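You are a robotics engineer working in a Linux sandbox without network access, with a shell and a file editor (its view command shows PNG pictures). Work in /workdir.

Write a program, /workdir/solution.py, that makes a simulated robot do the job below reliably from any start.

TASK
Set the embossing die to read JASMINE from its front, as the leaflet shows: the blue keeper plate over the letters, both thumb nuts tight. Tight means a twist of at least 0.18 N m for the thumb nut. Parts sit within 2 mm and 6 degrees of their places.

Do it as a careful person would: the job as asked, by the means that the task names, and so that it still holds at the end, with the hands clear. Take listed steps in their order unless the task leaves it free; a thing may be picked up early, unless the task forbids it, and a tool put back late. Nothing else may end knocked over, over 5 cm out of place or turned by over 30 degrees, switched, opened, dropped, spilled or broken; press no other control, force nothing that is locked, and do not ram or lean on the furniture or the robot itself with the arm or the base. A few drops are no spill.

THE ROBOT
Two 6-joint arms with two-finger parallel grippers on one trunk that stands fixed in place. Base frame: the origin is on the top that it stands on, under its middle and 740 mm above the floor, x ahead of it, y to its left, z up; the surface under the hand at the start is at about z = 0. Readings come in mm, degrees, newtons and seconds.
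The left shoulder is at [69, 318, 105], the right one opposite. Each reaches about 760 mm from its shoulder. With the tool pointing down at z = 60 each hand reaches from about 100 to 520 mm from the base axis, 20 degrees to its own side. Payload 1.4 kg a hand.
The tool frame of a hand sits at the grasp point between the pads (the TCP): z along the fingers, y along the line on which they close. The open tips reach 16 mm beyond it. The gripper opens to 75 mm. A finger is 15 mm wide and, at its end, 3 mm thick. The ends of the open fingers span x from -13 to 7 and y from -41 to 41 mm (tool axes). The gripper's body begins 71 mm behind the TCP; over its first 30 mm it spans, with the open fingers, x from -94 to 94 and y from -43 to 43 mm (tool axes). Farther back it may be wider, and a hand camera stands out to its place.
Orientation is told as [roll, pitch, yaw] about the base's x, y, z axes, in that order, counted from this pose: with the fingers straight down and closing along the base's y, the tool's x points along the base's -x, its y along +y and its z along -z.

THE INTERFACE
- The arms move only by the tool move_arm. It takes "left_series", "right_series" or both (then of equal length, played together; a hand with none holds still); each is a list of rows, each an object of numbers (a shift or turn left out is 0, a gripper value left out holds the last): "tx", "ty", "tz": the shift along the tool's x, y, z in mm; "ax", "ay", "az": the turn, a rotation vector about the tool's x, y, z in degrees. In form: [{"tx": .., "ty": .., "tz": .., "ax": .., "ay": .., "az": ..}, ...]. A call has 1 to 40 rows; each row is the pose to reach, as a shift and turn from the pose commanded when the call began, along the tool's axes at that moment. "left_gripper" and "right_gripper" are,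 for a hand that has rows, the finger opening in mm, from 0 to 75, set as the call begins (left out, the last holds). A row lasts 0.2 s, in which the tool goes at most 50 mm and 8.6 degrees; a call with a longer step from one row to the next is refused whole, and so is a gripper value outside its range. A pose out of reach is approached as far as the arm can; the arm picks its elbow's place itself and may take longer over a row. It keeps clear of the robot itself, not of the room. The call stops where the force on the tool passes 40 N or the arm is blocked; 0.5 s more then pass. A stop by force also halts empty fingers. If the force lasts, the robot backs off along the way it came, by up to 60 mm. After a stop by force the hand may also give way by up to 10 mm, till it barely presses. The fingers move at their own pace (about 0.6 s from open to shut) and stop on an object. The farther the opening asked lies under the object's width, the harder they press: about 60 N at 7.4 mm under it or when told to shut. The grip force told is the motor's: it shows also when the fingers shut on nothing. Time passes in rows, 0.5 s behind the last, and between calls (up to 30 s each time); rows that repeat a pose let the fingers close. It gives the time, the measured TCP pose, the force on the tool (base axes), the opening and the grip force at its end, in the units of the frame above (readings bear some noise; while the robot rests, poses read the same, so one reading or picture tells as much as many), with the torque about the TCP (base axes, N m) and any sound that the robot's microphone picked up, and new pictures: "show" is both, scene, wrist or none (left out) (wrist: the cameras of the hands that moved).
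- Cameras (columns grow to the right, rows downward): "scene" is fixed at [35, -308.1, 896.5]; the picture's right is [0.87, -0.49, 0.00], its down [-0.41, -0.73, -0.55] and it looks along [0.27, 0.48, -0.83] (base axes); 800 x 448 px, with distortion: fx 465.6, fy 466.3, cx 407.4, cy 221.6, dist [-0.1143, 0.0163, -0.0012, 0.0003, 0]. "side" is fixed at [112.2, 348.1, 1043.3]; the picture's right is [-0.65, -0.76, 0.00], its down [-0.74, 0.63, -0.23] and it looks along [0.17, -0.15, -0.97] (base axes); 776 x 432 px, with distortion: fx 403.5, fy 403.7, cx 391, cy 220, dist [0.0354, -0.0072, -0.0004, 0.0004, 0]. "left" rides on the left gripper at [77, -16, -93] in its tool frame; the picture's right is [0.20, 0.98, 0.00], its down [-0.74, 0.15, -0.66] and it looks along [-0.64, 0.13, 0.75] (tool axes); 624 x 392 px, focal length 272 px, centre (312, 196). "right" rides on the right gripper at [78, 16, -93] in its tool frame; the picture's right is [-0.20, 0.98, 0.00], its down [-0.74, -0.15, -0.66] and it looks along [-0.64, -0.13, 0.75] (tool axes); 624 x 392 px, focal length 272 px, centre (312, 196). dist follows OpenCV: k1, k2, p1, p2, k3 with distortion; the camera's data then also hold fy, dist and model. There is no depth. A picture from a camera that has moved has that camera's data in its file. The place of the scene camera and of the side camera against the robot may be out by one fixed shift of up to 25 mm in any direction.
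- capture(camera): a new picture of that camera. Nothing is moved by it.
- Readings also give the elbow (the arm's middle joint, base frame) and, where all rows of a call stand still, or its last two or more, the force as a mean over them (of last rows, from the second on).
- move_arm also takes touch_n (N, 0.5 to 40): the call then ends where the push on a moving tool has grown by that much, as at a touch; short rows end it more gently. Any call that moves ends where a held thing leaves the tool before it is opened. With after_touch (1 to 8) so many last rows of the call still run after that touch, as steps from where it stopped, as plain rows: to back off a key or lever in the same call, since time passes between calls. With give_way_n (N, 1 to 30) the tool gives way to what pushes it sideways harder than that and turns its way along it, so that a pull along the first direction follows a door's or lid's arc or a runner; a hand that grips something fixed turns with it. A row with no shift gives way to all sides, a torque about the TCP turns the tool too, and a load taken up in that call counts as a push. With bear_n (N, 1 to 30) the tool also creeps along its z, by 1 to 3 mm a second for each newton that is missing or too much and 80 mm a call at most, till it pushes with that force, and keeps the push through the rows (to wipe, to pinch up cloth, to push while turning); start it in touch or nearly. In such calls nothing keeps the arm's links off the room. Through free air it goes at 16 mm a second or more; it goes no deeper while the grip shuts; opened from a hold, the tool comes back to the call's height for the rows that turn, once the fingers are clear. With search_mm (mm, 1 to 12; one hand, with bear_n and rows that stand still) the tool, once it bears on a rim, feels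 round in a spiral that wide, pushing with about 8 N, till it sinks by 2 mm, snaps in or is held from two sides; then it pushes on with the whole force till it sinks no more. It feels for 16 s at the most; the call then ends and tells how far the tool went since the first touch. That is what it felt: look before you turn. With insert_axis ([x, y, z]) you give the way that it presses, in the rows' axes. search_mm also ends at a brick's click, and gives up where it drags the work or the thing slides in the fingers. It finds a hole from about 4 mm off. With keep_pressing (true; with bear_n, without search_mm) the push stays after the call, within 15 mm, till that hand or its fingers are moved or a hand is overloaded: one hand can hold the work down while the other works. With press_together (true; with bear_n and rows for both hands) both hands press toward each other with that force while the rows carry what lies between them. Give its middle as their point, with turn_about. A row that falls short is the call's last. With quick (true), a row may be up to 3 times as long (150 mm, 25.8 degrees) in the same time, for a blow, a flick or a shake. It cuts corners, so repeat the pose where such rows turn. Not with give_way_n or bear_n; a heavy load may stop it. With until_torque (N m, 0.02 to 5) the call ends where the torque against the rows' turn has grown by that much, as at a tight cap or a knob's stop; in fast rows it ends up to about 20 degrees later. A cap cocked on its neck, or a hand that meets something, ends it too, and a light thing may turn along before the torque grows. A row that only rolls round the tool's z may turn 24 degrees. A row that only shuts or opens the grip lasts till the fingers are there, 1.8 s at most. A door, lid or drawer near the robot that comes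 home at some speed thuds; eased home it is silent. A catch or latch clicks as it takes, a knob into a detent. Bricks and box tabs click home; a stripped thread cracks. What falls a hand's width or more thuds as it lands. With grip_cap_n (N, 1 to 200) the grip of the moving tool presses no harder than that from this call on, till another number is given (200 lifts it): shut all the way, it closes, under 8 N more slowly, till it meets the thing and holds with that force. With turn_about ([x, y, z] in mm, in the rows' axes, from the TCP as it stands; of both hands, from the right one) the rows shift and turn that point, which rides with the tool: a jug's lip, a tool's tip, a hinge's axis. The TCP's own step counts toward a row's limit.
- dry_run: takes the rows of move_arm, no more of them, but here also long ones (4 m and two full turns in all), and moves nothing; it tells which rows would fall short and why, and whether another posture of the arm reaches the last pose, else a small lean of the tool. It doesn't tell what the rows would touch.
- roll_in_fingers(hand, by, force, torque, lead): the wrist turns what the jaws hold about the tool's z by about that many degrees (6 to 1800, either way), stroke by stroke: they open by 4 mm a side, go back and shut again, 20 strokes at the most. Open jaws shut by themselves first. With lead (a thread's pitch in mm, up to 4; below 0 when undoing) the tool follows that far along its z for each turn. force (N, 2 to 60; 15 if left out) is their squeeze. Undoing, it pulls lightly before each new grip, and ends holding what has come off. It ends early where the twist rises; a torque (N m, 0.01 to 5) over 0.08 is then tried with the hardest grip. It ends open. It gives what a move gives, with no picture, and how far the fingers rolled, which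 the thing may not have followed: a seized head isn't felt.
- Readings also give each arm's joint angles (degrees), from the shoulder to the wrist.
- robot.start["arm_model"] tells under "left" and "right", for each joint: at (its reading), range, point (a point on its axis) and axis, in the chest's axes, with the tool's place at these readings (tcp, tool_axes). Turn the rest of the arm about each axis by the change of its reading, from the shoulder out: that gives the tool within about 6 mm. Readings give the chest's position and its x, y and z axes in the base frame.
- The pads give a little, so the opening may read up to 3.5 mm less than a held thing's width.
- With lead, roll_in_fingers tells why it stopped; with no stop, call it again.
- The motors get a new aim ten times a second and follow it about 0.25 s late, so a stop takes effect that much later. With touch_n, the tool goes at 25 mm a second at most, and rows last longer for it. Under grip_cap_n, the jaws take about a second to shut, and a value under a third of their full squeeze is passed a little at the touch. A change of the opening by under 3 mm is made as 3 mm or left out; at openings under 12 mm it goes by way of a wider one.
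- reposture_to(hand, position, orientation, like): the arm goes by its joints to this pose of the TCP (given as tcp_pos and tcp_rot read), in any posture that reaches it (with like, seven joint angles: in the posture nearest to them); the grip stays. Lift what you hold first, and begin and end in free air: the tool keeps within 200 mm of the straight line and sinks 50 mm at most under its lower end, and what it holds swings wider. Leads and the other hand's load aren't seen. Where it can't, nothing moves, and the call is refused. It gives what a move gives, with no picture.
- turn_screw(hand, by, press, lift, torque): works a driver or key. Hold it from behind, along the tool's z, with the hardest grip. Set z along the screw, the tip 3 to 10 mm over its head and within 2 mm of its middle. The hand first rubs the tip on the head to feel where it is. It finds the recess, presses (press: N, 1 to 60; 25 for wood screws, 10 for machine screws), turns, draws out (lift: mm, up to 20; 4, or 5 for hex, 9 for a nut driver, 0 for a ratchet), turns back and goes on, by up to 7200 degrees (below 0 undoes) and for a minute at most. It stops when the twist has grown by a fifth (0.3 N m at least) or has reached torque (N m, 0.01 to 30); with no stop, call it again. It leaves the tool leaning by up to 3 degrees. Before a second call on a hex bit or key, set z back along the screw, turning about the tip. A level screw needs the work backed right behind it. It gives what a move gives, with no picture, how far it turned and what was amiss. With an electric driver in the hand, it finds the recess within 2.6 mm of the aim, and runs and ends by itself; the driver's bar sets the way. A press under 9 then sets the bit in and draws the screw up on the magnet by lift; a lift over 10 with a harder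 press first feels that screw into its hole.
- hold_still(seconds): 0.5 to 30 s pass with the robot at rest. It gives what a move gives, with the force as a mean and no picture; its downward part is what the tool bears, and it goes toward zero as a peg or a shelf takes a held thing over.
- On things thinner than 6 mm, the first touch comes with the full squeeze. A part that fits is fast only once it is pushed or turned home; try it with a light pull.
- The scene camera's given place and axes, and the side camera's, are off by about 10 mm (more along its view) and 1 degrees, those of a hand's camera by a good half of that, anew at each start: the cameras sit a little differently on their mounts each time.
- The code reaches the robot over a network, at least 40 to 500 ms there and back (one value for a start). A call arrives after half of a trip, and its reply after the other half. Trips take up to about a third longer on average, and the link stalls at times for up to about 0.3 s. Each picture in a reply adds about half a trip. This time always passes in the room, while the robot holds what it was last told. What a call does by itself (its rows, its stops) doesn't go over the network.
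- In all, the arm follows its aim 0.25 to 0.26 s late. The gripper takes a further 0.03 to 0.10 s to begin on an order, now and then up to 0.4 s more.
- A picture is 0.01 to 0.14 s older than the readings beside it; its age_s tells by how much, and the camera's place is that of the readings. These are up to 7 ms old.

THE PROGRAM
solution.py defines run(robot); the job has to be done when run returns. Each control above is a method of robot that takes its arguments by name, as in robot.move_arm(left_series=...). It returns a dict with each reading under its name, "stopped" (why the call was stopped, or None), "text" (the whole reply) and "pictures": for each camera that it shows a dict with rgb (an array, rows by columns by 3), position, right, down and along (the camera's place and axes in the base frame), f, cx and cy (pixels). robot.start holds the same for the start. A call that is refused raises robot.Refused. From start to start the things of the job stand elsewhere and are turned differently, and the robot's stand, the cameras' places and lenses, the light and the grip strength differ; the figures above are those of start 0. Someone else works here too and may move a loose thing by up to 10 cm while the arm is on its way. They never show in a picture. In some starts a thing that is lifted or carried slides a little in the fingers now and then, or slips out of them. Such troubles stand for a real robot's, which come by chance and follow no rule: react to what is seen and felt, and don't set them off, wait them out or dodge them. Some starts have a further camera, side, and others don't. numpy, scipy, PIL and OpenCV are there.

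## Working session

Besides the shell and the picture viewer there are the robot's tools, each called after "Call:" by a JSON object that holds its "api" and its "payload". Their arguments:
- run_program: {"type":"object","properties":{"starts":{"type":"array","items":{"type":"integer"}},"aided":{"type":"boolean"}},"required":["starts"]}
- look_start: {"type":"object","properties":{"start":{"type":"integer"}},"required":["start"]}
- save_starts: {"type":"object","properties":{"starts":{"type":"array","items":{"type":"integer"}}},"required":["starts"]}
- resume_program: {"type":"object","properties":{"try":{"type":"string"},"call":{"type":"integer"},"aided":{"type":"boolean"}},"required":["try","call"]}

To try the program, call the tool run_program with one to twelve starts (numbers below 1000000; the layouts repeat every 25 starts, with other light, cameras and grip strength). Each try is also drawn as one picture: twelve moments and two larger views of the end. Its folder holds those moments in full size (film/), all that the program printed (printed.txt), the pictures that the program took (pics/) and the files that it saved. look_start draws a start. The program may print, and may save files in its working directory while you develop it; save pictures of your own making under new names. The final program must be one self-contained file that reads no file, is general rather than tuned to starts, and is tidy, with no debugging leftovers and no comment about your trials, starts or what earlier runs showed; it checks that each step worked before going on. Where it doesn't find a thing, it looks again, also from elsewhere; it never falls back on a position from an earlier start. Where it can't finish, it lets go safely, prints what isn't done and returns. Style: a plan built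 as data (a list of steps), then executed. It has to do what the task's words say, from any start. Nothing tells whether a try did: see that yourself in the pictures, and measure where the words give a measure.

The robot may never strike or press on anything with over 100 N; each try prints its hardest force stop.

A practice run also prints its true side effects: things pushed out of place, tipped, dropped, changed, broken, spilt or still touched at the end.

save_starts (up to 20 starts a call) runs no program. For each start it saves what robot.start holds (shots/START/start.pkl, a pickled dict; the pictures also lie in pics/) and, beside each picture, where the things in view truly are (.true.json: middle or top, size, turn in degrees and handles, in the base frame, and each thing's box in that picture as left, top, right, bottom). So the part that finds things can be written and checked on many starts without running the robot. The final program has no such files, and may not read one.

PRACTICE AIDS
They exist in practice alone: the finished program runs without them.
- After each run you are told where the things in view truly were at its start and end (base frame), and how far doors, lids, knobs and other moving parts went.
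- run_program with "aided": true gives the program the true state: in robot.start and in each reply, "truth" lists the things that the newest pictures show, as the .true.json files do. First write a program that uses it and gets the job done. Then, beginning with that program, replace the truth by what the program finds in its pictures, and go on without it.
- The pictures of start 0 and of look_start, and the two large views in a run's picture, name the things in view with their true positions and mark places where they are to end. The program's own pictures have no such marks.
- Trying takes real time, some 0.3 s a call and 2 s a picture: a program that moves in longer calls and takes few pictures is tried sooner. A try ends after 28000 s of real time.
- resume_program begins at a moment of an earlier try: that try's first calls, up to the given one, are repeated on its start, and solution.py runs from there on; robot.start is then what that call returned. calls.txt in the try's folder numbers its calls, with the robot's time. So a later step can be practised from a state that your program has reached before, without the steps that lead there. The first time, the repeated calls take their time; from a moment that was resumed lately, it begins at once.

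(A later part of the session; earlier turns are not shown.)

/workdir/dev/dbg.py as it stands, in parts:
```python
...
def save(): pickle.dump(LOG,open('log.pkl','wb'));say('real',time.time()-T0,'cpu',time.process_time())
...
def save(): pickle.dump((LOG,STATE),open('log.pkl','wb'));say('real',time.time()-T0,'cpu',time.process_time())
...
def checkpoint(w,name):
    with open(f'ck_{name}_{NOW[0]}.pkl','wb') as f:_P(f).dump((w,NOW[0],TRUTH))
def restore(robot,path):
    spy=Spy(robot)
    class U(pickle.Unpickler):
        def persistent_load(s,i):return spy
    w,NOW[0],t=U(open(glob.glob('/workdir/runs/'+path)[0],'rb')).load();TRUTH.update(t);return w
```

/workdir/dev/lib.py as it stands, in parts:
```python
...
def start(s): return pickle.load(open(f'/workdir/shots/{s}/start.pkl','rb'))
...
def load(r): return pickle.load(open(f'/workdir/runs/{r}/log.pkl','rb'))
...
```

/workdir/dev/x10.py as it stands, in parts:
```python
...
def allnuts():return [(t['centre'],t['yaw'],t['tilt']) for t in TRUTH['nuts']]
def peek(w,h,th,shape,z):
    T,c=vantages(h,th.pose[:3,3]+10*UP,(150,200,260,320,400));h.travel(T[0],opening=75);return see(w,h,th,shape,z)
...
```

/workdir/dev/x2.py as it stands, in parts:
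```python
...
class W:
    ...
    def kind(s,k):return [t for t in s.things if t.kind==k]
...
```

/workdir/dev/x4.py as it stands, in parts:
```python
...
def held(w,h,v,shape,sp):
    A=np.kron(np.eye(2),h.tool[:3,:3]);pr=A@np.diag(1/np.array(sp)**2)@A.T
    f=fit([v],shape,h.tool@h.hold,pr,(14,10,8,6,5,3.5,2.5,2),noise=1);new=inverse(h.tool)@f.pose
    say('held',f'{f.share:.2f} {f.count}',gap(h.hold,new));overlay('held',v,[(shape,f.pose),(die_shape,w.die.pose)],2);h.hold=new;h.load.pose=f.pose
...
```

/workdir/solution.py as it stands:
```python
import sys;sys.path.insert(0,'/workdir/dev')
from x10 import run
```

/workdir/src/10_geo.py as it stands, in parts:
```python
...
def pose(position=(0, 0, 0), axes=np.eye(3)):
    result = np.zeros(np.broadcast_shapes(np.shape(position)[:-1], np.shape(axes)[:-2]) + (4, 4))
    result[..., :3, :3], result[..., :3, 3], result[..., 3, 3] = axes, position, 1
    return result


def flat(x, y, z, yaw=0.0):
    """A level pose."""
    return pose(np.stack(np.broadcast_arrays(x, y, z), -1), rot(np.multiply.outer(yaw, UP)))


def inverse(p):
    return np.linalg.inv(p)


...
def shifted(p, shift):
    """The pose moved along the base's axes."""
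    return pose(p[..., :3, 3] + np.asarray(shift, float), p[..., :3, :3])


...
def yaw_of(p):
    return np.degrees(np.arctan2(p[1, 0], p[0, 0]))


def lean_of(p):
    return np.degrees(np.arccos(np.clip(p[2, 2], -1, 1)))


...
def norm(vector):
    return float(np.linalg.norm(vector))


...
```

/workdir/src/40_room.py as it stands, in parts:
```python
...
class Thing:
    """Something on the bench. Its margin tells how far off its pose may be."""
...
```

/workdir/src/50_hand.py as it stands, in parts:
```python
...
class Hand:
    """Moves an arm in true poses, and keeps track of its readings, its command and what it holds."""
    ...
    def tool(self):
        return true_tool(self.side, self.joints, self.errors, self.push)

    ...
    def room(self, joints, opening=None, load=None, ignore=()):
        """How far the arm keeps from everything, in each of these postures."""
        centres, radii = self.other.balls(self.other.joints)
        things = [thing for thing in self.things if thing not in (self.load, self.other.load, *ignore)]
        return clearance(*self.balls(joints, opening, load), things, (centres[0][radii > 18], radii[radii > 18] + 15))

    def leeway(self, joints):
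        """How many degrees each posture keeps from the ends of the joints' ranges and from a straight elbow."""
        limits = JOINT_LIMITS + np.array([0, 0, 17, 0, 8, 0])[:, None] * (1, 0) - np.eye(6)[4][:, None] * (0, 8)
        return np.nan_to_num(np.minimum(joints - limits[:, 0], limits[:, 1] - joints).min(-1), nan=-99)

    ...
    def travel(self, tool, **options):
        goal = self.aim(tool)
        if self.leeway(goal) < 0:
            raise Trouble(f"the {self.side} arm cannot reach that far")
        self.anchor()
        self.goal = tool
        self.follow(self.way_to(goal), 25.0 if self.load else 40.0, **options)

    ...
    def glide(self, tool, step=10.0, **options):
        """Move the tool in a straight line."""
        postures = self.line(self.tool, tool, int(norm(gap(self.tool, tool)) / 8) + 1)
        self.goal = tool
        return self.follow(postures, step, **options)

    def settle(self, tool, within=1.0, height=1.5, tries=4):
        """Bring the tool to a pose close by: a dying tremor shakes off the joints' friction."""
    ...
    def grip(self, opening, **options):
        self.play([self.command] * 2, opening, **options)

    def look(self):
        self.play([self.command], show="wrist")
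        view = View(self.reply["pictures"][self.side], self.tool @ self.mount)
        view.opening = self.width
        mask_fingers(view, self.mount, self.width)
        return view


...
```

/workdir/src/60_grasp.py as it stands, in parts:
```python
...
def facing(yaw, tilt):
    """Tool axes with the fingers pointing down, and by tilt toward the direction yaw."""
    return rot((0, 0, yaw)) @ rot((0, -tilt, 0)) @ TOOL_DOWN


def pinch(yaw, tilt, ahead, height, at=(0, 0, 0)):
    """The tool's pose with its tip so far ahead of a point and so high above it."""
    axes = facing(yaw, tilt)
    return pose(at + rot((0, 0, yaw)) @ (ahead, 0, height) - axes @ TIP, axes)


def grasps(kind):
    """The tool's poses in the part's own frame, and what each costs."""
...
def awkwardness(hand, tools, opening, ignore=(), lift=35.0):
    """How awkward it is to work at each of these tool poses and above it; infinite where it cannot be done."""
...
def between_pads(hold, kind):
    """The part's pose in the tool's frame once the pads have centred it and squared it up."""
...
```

```bash
cd /workdir
cat > dev/x11.py <<'E'
from x10 import *
def rim(yaw,tilt,roll,opening=22):
    ax=facing(yaw,tilt)@rot((0,0,roll));t=np.radians(tilt)
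    tip=rot((0,0,yaw))@(np.array([-9.5,0,3.5])+opening/2*np.array([np.cos(t),0,np.sin(t)]))
    return pose(tip-ax@TIP,ax)
def run(robot):
    w=restore(robot,'025_start8/ck_prep_20.pkl');h=w.R
    try:
      for n,goal in zip(sorted(w.kind('nut'),key=lambda t:t.pose[1,3]),((620,-180),(610,-110))):
        P=peek(w,h,n,nut_shape,0);p=P[:3,3];say(norm((p-h.base)[:2]),p,allnuts())
        par=[(y,t,r) for y in range(-90,90,5) for t in(62,66,68) for r in(90,-90)];G=np.array([rim(*q) for q in par])
        c=awkwardness(h,pose(p)@G,22,[n])+[abs(q[1]-66)/20 for q in par];k=np.argmin(c);say(par[k],c[k]);G=G[k];u=rot((0,0,par[k][0]))[:,0]
        T=pose(p)@G;h.travel(shifted(T,30*UP-20*u),opening=22);P=see(w,h,n,nut_shape,0);T=pose(P[:3,3])@G
        U=shifted(T,2*UP-14*u);h.glide(U,5);h.settle(U,1,1,2);P=see(w,h,n,nut_shape,0);T=pose(P[:3,3])@G;say('near',gap(T,h.tool),h.joints,h.force)
        h.glide(shifted(T,-12*u),2,press=2);say('down',gap(T,h.tool),h.force)
        h.glide(shifted(T,1*u),2,press=2);P=see(w,h,n,nut_shape,0);say('in',gap(pose(P[:3,3])@G,h.tool),h.force,allnuts())
        h.grip(0);h.look();say('width',h.width,gap(T,h.tool),h.force,allnuts())
        h.glide(shifted(T,35*UP-15*u),5);h.look();say('up',h.width,allnuts())
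        E=pose((*goal,0))@rim(np.degrees(np.arctan2(goal[1]+300,goal[0]-60)),66,par[k][2]);u=(E[:3,2]*(1,1,0));u/=norm(u)
        h.travel(shifted(E,35*UP));h.look();say('over',h.width,allnuts())
        h.glide(shifted(E,5*UP),3);h.look();say('down',gap(E,h.tool),h.force,allnuts())
        h.grip(22);h.look();say('open',gap(E,h.tool),allnuts());h.glide(shifted(E,3*UP-16*u),3);h.glide(shifted(E,40*UP-25*u));h.look();say(allnuts());n.pose=flat(*goal,0)
    finally:save()
E
sed -i 's/x10/x11/' solution.py; cat solution.py
cat > dev/t14.py <<'E'
from lib import *
L=pickle.load(open('/workdir/dev/layouts.pkl','rb'))
class R:pass
for s in (1,2,3,5,7,8,10,12,15,17,20):
    r=R();r.start=start(s);things=[Thing('pole',pose()),Thing('die',flat(*L[s]['die'][:2],24,L[s]['die'][2]))]
    for t in L[s]['things']:
        n=t['name'];x,y,_=t['centre'];P=flat(x,y,t['foot_top_z'][0],t['yaw'])
        k={'letter tray':'tray','plate rest':'rest','keeper plate':'plate','thumb nut':'nut','leaflet':'leaflet'}.get(n,'block')
        if k=='leaflet':P=flat(x,y,133,t['yaw'])@pose((0,-31,0),rot((-26,0,0)))
        things.append(Thing(k,P))
    hs=[Hand(r,h,things) for h in SIDES];hs[0].other,hs[1].other=hs[1],hs[0]
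    p=[t for t in things if t.kind=='plate'][0];G,c=grasps('plate');o=[]
    for h in hs:
        h.other.joints=np.array([60.,0,90,0,90,0])*(-1,1,1,1,1,1)
        for off in range(0,125,5):
            a=np.array([awkwardness(h,p.pose@pose((sg*off,0,0))@G,64,[p],25) for sg in(-1,1)])
            if np.isfinite(a).any():o.append((h.side,off,round(180-lean_of(G[np.argmin(a)%len(G)]))));break
    print(s,p.pose[:2,3],round(yaw_of(p.pose)),o,[t.pose[:2,3] for t in things if t.kind=='nut'])
E
cd dev; python3 t14.py
```

```text
import sys;sys.path.insert(0,'/workdir/dev')
from x11 import run
1 [712. 175.] -7 [('left', 10, 44)] [array([643.,  58.]), array([ 765., -102.])]
2 [753. 138.] 24 [] [array([548., -90.]), array([792., -51.])]
3 [748. 125.] 31 [] [array([592.,  88.]), array([ 774., -104.])]
5 [672. 189.] -5 [('left', 0, 44)] [array([494., -73.]), array([743., 112.])]
7 [670.  86.] -25 [('left', 0, 44)] [array([ 616., -133.]), array([708., -97.])]
8 [752. 102.] -25 [('left', 70, 44)] [array([768., -14.]), array([732., -84.])]
10 [666. 140.] 19 [('left', 0, 44), ('right', 110, 44)] [array([536., -69.]), array([695., -84.])]
12 [796. 121.] 23 [] [array([ 744., -122.]), array([709.,   9.])]
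15 [698. 144.] 18 [('left', 35, 44)] [array([ 651., -105.]), array([671., -41.])]
17 [688.  97.] -17 [('left', 5, 44)] [array([726., -39.]), array([ 730., -131.])]
20 [683.  72.] -13 [('left', 10, 44)] [array([ 696., -128.]), array([707., -43.])]
```

Call:
{"api": "resume_program", "payload": {"try": "025_start8", "call": 20, "aided": true}}

```text
start 8: the program crashed; ended at 56 s after 2 calls; force stops 0; side effects: none; picture: runs/028_start8/film.png
truly, at the start (base frame, mm): letter j block middle [334.0, 61.0, 19.0], turned 14.0 degrees; letter a block middle [288.0, 50.0, 19.0], turned 14.0 degrees; letter s block middle [321.0, 116.0, 19.0], turned 14.0 degrees; letter m block middle [181.0, 81.0, 19.0], turned 14.0 degrees; letter i block middle [274.0, 104.0, 19.0], turned 14.0 degrees; letter n block middle [148.0, 15.0, 19.0], turned 14.0 degrees; letter e block middle [194.0, 27.0, 19.0], turned 14.0 degrees; keeper plate middle [752.0, 102.0, 18.0], turned -25.0 degrees; thumb nut middle [768.0, -14.0, 9.0], turned -86.0 degrees; thumb nut middle [732.0, -84.0, 9.0], turned -15.0 degrees; leaflet middle [552.0, 311.0, 133.0], turned -5.0 degrees; letter l block middle [227.0, 93.0, 19.0], turned 14.0 degrees; letter tray middle [234.0, 65.0, 7.0], turned 14.0 degrees; letter o block middle [241.0, 38.0, 19.0], turned 14.0 degrees; letter t block middle [134.0, 70.0, 19.0], turned 14.0 degrees; plate rest middle [752.0, 102.0, 7.0], turned -25.0 degrees
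truly, at the end (base frame, mm): letter j block middle [334.0, 61.0, 19.0], turned 14.0 degrees; letter a block middle [288.0, 50.0, 19.0], turned 14.0 degrees; letter s block middle [321.0, 116.0, 19.0], turned 14.0 degrees; letter m block middle [181.0, 81.0, 19.0], turned 14.0 degrees; letter i block middle [274.0, 104.0, 19.0], turned 14.0 degrees; letter n block middle [148.0, 15.0, 19.0], turned 14.0 degrees; letter e block middle [194.0, 27.0, 19.0], turned 14.0 degrees; keeper plate middle [752.0, 102.0, 18.0], turned -25.0 degrees; thumb nut middle [768.0, -14.0, 9.0], turned -86.0 degrees; thumb nut middle [732.0, -84.0, 9.0], turned -15.0 degrees; plate rest middle [752.0, 102.0, 7.0], turned -25.0 degrees; letter l block middle [227.0, 93.0, 19.0], turned 14.0 degrees; leaflet middle [552.0, 311.0, 133.0], turned -5.0 degrees; letter o block middle [241.0, 38.0, 19.0], turned 14.0 degrees; letter t block middle [134.0, 70.0, 19.0], turned 14.0 degrees; letter tray middle [234.0, 65.0, 7.0], turned 14.0 degrees
Traceback (most recent call last):
  File "/workdir/dev/x11.py", line 13, in run
    T=pose(p)@G;h.travel(shifted(T,30*UP-20*u),opening=22);P=see(w,h,n,nut_shape,0);T=pose(P[:3,3])@G
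                ~~~~~~~~^^^^^^^^^^^^^^^^^^^^^^^^^^^^^^^^^^
  File "/workdir/src/50_hand.py", line 180, in travel
    raise Trouble(f"the {self.side} arm cannot reach that far")
lib.Trouble: the right arm cannot reach that far
```

```bash
cd /workdir; cat runs/028_start8/out.txt; cat > dev/t15.py <<'E'
import os;os.chdir('/tmp')
from x11 import *
class R:
    Refused=Exception
r=R();r.start=start(8)
w=restore(r,'025_start8/ck_prep_20.pkl');h=w.R
for n in w.kind('nut'):
  p=n.pose[:3,3]
  for y in(10,20,30):
    for t in(62,66,68):
      for ro in(90,-90):
        T=pose(p)@rim(y,t,ro);q=h.aim(T);print(p,y,t,ro,q,h.leeway(q),h.room(q,22,ignore=[n]) if np.isfinite(q).all() else '')
E
cd dev; python3 t15.py | awk 'NR%2==1' | head -20
```

```text
[22|56s] nut 0.87 0.86 68 [-8.58 -9.34 -1.38 -0.13  0.36 -0.  ]
[22|56s] 694.8573891516054 [723.42 -93.34  -1.38] [([768.0, -14.0, 9.0], -86.0, 0), ([732.0, -84.0, 9.0], -15.0, 0)]
[22|56s] (-90, 62, 90) inf
[22|56s] real 4.08501935005188 cpu 0.583873867
[768. -14.   0.] 10 62 90 [21.14 76.28 34.38  3.54 98.34 97.48] 15.38499350616403 [-0.23]
[768. -14.   0.] 10 66 90 [21.26 73.59 43.51 -6.94 98.79 96.83] 21.17265137216141 [-5.29]
[768. -14.   0.] 10 68 90 [ 21.32  72.95  46.71 -11.55  98.99  96.48] 21.518023883889697 [-8.73]
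[768. -14.   0.] 20 62 90 [18.3  79.9  27.17  6.7  86.98 91.44] 8.167555125824407 [-6.62]
[768. -14.   0.] 20 66 90 [18.28 75.85 39.02 -5.12 86.92 91.54] 20.017705575202854 [-10.67]
[768. -14.   0.] 20 68 90 [18.28 74.96 42.72 -9.94 86.89 91.59] 23.723926848154434 [-12.62]
[768. -14.   0.] 30 62 90 [nan nan nan nan nan nan] -99.0 
[768. -14.   0.] 30 66 90 [15.53 85.47 19.22  5.75 75.26 86.29] 0.22115199037864386 [-10.67]
[768. -14.   0.] 30 68 90 [15.46 81.73 28.72 -2.05 75.   86.73] 9.723264357567128 [-12.72]
[732. -84.   0.] 10 62 90 [ 15.54  57.78  71.63 -15.54  93.39  94.82] 23.17510950944049 [-1.26]
[732. -84.   0.] 10 66 90 [ 15.61  57.78  75.7  -23.63  93.62  94.5 ] 23.499675377429185 [-6.05]
[732. -84.   0.] 10 68 90 [ 15.64  58.01  77.39 -27.56  93.73  94.33] 23.670430470418665 [-8.41]
[732. -84.   0.] 20 62 90 [ 12.48  59.7   67.79 -13.52  81.83  88.71] 29.290232339518965 [1.18]
[732. -84.   0.] 20 66 90 [ 12.4   59.55  72.1  -21.7   81.53  89.15] 28.854741030609517 [1.]
[732. -84.   0.] 20 68 90 [ 12.36  59.72  73.87 -25.66  81.39  89.37] 28.625655024596284 [0.91]
[732. -84.   0.] 30 62 90 [ 9.75 63.5  59.85 -8.03 70.64 82.47] 35.52550163098179 [1.18]
[732. -84.   0.] 30 66 90 [  9.53  63.02  64.7  -16.54  69.81  83.67] 34.33431256722113 [1.]
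[732. -84.   0.] 30 68 90 [  9.42  63.06  66.68 -20.63  69.43  84.3 ] 33.7045559601829 [0.91]
```

```bash
cd /workdir; sed -i 's/p=P\[:3,3\];say(norm/p=P[:3,3]*(1,1,0);say(norm/; s/awkwardness(h,pose(p)@G,22,\[n\])/awkwardness(h,pose(p+2*UP)@G,22,[n])/' dev/x11.py
```

```text
(no output)
```

Call:
{"api": "resume_program", "payload": {"try": "025_start8", "call": 20, "aided": true}}

```text
start 8: the program ran to its end; ended at 134 s after 46 calls; force stops 0; side effects: none; picture: runs/029_start8/film.png
truly, at the start (base frame, mm): letter j block middle [334.0, 61.0, 19.0], turned 14.0 degrees; letter a block middle [288.0, 50.0, 19.0], turned 14.0 degrees; letter s block middle [321.0, 116.0, 19.0], turned 14.0 degrees; letter m block middle [181.0, 81.0, 19.0], turned 14.0 degrees; letter i block middle [274.0, 104.0, 19.0], turned 14.0 degrees; letter n block middle [148.0, 15.0, 19.0], turned 14.0 degrees; letter e block middle [194.0, 27.0, 19.0], turned 14.0 degrees; keeper plate middle [752.0, 102.0, 18.0], turned -25.0 degrees; thumb nut middle [768.0, -14.0, 9.0], turned -86.0 degrees; thumb nut middle [732.0, -84.0, 9.0], turned -15.0 degrees; leaflet middle [552.0, 311.0, 133.0], turned -5.0 degrees; letter l block middle [227.0, 93.0, 19.0], turned 14.0 degrees; letter tray middle [234.0, 65.0, 7.0], turned 14.0 degrees; letter o block middle [241.0, 38.0, 19.0], turned 14.0 degrees; letter t block middle [134.0, 70.0, 19.0], turned 14.0 degrees; plate rest middle [752.0, 102.0, 7.0], turned -25.0 degrees
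truly, at the end (base frame, mm): letter j block middle [334.0, 61.0, 19.0], turned 14.0 degrees; letter a block middle [288.0, 50.0, 19.0], turned 14.0 degrees; letter s block middle [321.0, 116.0, 19.0], turned 14.0 degrees; letter m block middle [181.0, 81.0, 19.0], turned 14.0 degrees; letter i block middle [274.0, 104.0, 19.0], turned 14.0 degrees; letter n block middle [148.0, 15.0, 19.0], turned 14.0 degrees; letter e block middle [194.0, 27.0, 19.0], turned 14.0 degrees; keeper plate middle [752.0, 102.0, 18.0], turned -25.0 degrees; thumb nut middle [619.0, -97.0, 9.0], turned -92.0 degrees; thumb nut middle [632.0, -165.0, 9.0], turned -40.0 degrees; plate rest middle [752.0, 102.0, 7.0], turned -25.0 degrees; letter o block middle [241.0, 38.0, 19.0], turned 14.0 degrees; letter l block middle [227.0, 93.0, 19.0], turned 14.0 degrees; letter tray middle [234.0, 65.0, 7.0], turned 14.0 degrees; leaflet middle [552.0, 311.0, 133.0], turned -5.0 degrees; letter t block middle [134.0, 70.0, 19.0], turned 14.0 degrees
```

```bash
cd /workdir; cut -c1-250 runs/029_start8/out.txt
```

```text
[22|56s] nut 0.87 0.86 68 [-8.58 -9.34 -1.38 -0.13  0.36 -0.  ]
[22|56s] 694.8573891516054 [723.42 -93.34  -0.  ] [([768.0, -14.0, 9.0], -86.0, 0), ([732.0, -84.0, 9.0], -15.0, 0)]
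[22|56s] (35, 66, 90) 0.2562829029418361
[24|61s] nut 0.82 0.93 62 [ 0.2  -0.02 -0.13  0.06  0.08 -0.  ]
[27|67s] nut 0.79 0.86 59 [-1.    0.04  1.4  -0.1  -0.09 -0.  ]
[27|67s] near [-10.88  -7.67   1.1   -0.04  -0.01   0.04] [  6.77  59.82  70.51 -17.72  62.82  79.97] [ 0.7  0.1 -0.4]
[28|69s] down [-11.43  -7.37  -1.3   -0.23   0.93  -0.02] [-3.8 -1.9  3.1]
[30|72s] nut 0.79 0.82 58 [ 0.58 -0.13 -2.13  0.1   0.26 -0.  ]
[30|72s] in [-0.54 -6.47  0.25  0.01  1.49 -0.59] [-6.7 -2.4  3.6] [([768.0, -14.0, 9.0], -86.0, 0), ([732.0, -84.0, 9.0], -15.0, 0)]
[32|74s] width 11.0 [ 3.22 -4.87  4.22  0.53  0.09 -0.35] [-1.7 -1.7  4.4] [([768.0, -14.0, 9.0], -86.0, 0), ([736.0, -81.0, 12.0], -17.0, 23)]
[34|78s] up 11.0 [([768.0, -14.0, 9.0], -86.0, 0), ([716.0, -84.0, 27.0], -17.0, 25)]
[36|81s] over 11.0 [([768.0, -14.0, 9.0], -86.0, 0), ([633.0, -165.0, 29.0], -42.0, 26)]
[38|84s] down [-0.41 -0.38  5.5   0.18  0.02 -0.2 ] [-0.2  0.6  1.6] [([768.0, -14.0, 9.0], -86.0, 0), ([636.0, -164.0, 12.0], -41.0, 24)]
[40|87s] open [-0.52 -0.57  4.57  0.18  0.02 -0.21] [([768.0, -14.0, 9.0], -86.0, 0), ([633.0, -164.0, 10.0], -40.0, 11)]
[43|92s] [([768.0, -14.0, 9.0], -86.0, 0), ([632.0, -165.0, 9.0], -40.0, 0)]
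[45|98s] nut 0.87 0.94 74 [-7.95 -9.28 -1.28 -0.23  0.35 -0.  ]
[45|98s] 752.7560532253605 [760.05 -23.28  -0.  ] [([768.0, -14.0, 9.0], -86.0, 0), ([632.0, -165.0, 9.0], -40.0, 0)]
[45|98s] (25, 66, 90) 0.4368660293992135
[47|103s] nut 0.78 0.91 62 [ 1.09 -0.79  0.73  0.47  0.03 -0.  ]
[50|109s] nut 0.81 0.88 60 [-1.04  1.67  0.84 -0.35  0.09  0.  ]
[50|109s] near [-11.52  -7.17  -0.2    0.25  -0.4   -0.18] [ 15.94  68.76  53.73 -13.02  80.32  88.72] [ 1.4  0.6 -1.3]
[51|110s] down [-11.54  -8.74  -2.07  -0.59   0.51  -0.17] [-6.4 -3.   3.6]
[53|114s] nut 0.80 0.84 57 [ 1.93 -1.31 -2.07  0.33  0.12 -0.  ]
[53|114s] in [-1.64 -4.29  0.04 -0.11  1.06 -0.33] [-8.5 -3.2  3.2] [([768.0, -14.0, 9.0], -86.0, 0), ([632.0, -165.0, 9.0], -40.0, 0)]
[55|117s] width 11.4 [ 2.03 -4.56  2.3   0.2   0.19 -0.26] [-7.1 -2.5  2.6] [([771.0, -13.0, 11.0], -85.0, 19), ([632.0, -165.0, 9.0], -40.0, 0)]
[57|120s] up 11.4 [([754.0, -18.0, 24.0], -85.0, 21), ([632.0, -165.0, 9.0], -40.0, 0)]
[59|124s] over 11.4 [([619.0, -95.0, 30.0], -90.0, 20), ([632.0, -165.0, 9.0], -40.0, 0)]
[61|127s] down [-1.41  0.1   3.56  0.03  0.42 -0.16] [-0.9  0.2  1.4] [([622.0, -96.0, 11.0], -91.0, 19), ([632.0, -165.0, 9.0], -40.0, 0)]
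[63|129s] open [-1.34  0.06  3.48 -0.01  0.51 -0.26] [([620.0, -97.0, 10.0], -92.0, 6), ([632.0, -165.0, 9.0], -40.0, 0)]
[66|134s] [([619.0, -97.0, 9.0], -92.0, 0), ([632.0, -165.0, 9.0], -40.0, 0)]
[66|134s] real 77.62141728401184 cpu 1.659244084
```

```bash
cd /workdir
cat > dev/x12.py <<'E'
from x11 import *
def run(robot):
    w=restore(robot,'025_start12/ck_prep_38.pkl');h=w.L
    try:
        p=w.kind('plate')[0];rest=w.kind('rest')[0];P=peek(w,h,p,plate_shape,14);P=p.pose=rest.pose=flat(*P[:2,3],14,yaw_of(P));rest.pose=shifted(P,-14*UP)
        par=[(o,y+m,t,m) for o in range(-115,116,5) for y in(0,180) for m in(-20,-10,0,10,20) for t in(36,44,48,52,54)]
        G=np.array([pinch(y,t,.1*t-2,1.5,(o,0,0)) for o,y,t,m in par]);c=awkwardness(h,P@G,75,[p],25)+[abs(o)/40+abs(m)/15+t/50 for o,y,t,m in par]
        k=np.argmin(c);say(par[k],c[k],h.aim(P@G[k]),h.room(h.aim(P@G[k]),75,ignore=[p]));G=G[k]
        h.travel(shifted(P@G,30*UP),opening=75);P=see(w,h,p,plate_shape,14);h.glide(P@G);h.settle(P@G,1.5,2,2);P=see(w,h,p,plate_shape,14);say('at',gap(P@G,h.tool),h.force,tt('keeper plate'))
        h.grip(0);h.look();say('width',h.width,h.reply['left_grip_force'],gap(P@G,h.tool),h.torque,tt('keeper plate'),tt('plate rest'))
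        h.load,h.hold=p,between_pads(inverse(h.tool)@P,'plate');T=h.tool
        for z in(10,25,45):
            h.glide(shifted(T,z*UP+(-z/3,0,0)),4);held(w,h,h.look(),plate_shape,(3,1,3,2,4,2));say(z,gap(h.goal,h.tool),lean_of(h.tool@h.hold),h.torque,tt('keeper plate'),tt('plate rest'))
        h.travel(shifted(T,(-120,0,90)));held(w,h,h.look(),plate_shape,(3,1,3,2,4,2));say(gap(h.goal,h.tool),lean_of(h.tool@h.hold),h.torque,tt('keeper plate'),tt('plate rest'))
        h.travel(shifted(T,(-250,-150,110)));held(w,h,h.look(),plate_shape,(3,1,3,2,4,2));say(gap(h.goal,h.tool),lean_of(h.tool@h.hold),h.torque,tt('keeper plate'),tt('plate rest'))
        checkpoint(w,'carry')
    finally:save()
E
sed -i 's/x11/x12/' solution.py
```

```text
(no output)
```

Call:
{"api": "resume_program", "payload": {"try": "025_start12", "call": 38, "aided": true}}

```text
start 12: the program crashed; ended at 100 s after 2 calls; force stops 0; side effects: none; picture: runs/030_start12/film.png
truly, at the start (base frame, mm): letter j block middle [383.0, 89.0, 19.0], turned 19.0 degrees; letter a block middle [338.0, 74.0, 19.0], turned 19.0 degrees; letter s block middle [365.0, 142.0, 19.0], turned 19.0 degrees; letter m block middle [229.0, 95.0, 19.0], turned 19.0 degrees; letter i block middle [320.0, 127.0, 19.0], turned 19.0 degrees; letter n block middle [202.0, 27.0, 19.0], turned 19.0 degrees; letter e block middle [247.0, 42.0, 19.0], turned 19.0 degrees; keeper plate middle [796.0, 121.0, 18.0], turned 23.0 degrees; thumb nut middle [744.0, -122.0, 9.0], turned -59.0 degrees; thumb nut middle [709.0, 9.0, 9.0], turned -159.0 degrees; letter l block middle [274.0, 111.0, 19.0], turned 19.0 degrees; leaflet middle [559.0, 314.0, 133.0], turned 2.0 degrees; letter tray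 middle [284.0, 84.0, 7.0], turned 19.0 degrees; letter o block middle [293.0, 58.0, 19.0], turned 19.0 degrees; letter t block middle [184.0, 80.0, 19.0], turned 19.0 degrees; plate rest middle [796.0, 121.0, 7.0], turned 23.0 degrees
truly, at the end (base frame, mm): letter j block middle [383.0, 89.0, 19.0], turned 19.0 degrees; letter a block middle [338.0, 74.0, 19.0], turned 19.0 degrees; letter s block middle [365.0, 142.0, 19.0], turned 19.0 degrees; letter m block middle [229.0, 95.0, 19.0], turned 19.0 degrees; letter i block middle [320.0, 127.0, 19.0], turned 19.0 degrees; letter n block middle [202.0, 27.0, 19.0], turned 19.0 degrees; letter e block middle [247.0, 42.0, 19.0], turned 19.0 degrees; keeper plate middle [796.0, 121.0, 18.0], turned 23.0 degrees; thumb nut middle [744.0, -122.0, 9.0], turned -59.0 degrees; thumb nut middle [709.0, 9.0, 9.0], turned -159.0 degrees; leaflet middle [559.0, 314.0, 133.0], turned 2.0 degrees; letter l block middle [274.0, 111.0, 19.0], turned 19.0 degrees; plate rest middle [796.0, 121.0, 7.0], turned 23.0 degrees; letter o block middle [293.0, 58.0, 19.0], turned 19.0 degrees; letter tray middle [284.0, 84.0, 7.0], turned 19.0 degrees; letter t block middle [184.0, 80.0, 19.0], turned 19.0 degrees
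Traceback (most recent call last):
  File "/workdir/dev/x12.py", line 9, in run
    h.travel(shifted(P@G,30*UP),opening=75);P=see(w,h,p,plate_shape,14);h.glide(P@G);h.settle(P@G,1.5,2,2);P=see(w,h,p,plate_shape,14);say('at',gap(P@G,h.tool),h.force,tt('keeper plate'))
    ~~~~~~~~^^^^^^^^^^^^^^^^^^^^^^^^^^^^^^^
  File "/workdir/src/50_hand.py", line 180, in travel
    raise Trouble(f"the {self.side} arm cannot reach that far")
lib.Trouble: the left arm cannot reach that far
```

```bash
cd /workdir; cut -c1-290 runs/030_start12/out.txt
```

```text
[40|100s] plate 0.86 0.87 413 [ 23.7  -21.94  -3.01   0.97  -0.15  -0.38]
[40|100s] (-115, -20, 36, -20) inf [nan nan nan nan nan nan] [nan]
[40|100s] real 63.846190214157104 cpu 0.808583209
```

```bash
cd /workdir/dev; python3 - <<'E'
import re
s=open('t14.py').read()
a=s.index("    p=[t for t in things")
s=s[:a].replace("(1,2,3,5,7,8,10,12,15,17,20)","(2,3,8,12,15)")+'''    p=[t for t in things if t.kind=='plate'][0];o=[]
    par=[(o,y+m,t,m) for o in range(-120,121,5) for y in(0,180) for m in(-25,-15,0,15,25) for t in(36,44,48,52,54)]
    G=np.array([pinch(y,t,.1*t-2,1.5,(o,0,0)) for o,y,t,m in par]);par=np.array(par)
    for h in hs:
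        j=h.other.joints;h.other.joints=np.array([-60.,0,90,0,90,0])
        a=awkwardness(h,p.pose@G,70,[p],25);lw=h.leeway(h.aim(p.pose@G))
        for m in(0,15,25):
            for nm,ok in(('free',np.isfinite(a)),('reach',lw>2)):
                k=np.flatnonzero(ok&(abs(par[:,3])==m))
                if len(k):o.append((h.side[0],nm,par[k[np.argmin(abs(par[k,0]))]][[0,2,3]].tolist()))
    print(s,L[s]['die'],o)
'''
open('t14.py','w').write(s)
E
python3 t14.py
```

```text
2 (np.int64(470), np.int64(10), np.float64(0.0)) [('l', 'reach', [-70, 54, 0]), ('l', 'free', [-40, 54, -15]), ('l', 'reach', [-30, 54, -15]), ('l', 'free', [-25, 54, -25]), ('l', 'reach', [-20, 54, -25]), ('r', 'reach', [-120, 54, 0]), ('r', 'reach', [-120, 54, 15])]
3 (np.int64(516), np.int64(-40), np.float64(0.0)) [('l', 'free', [-85, 52, -15]), ('l', 'reach', [-55, 54, -15]), ('l', 'free', [-55, 52, -25]), ('l', 'reach', [-30, 54, -25]), ('r', 'reach', [-105, 54, 0]), ('r', 'free', [-120, 54, -15]), ('r', 'reach', [-115, 54, -15])]
8 (np.int64(520), np.int64(-39), np.float64(0.0)) [('l', 'free', [-25, 54, 0]), ('l', 'reach', [-20, 54, 0]), ('l', 'free', [-25, 54, 15]), ('l', 'reach', [-20, 54, 15]), ('l', 'free', [-30, 54, 25]), ('l', 'reach', [-25, 54, 25])]
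12 (np.int64(520), np.int64(-39), np.float64(0.0)) [('l', 'free', [-105, 54, -15]), ('l', 'reach', [-95, 54, -15]), ('l', 'free', [-85, 54, -25]), ('l', 'reach', [-80, 54, -25])]
15 (np.int64(470), np.int64(10), np.float64(1.0)) [('l', 'free', [0, 52, 0]), ('l', 'reach', [0, 52, 0]), ('l', 'free', [0, 48, -15]), ('l', 'reach', [0, 44, -15]), ('l', 'free', [0, 48, -25]), ('l', 'reach', [0, 44, -25]), ('r', 'reach', [-90, 54, 0]), ('r', 'free', [-120, 54, -15]), ('r', 'reach', [-80, 54, 15]), ('r', 'reach', [-80, 54, 25])]
```

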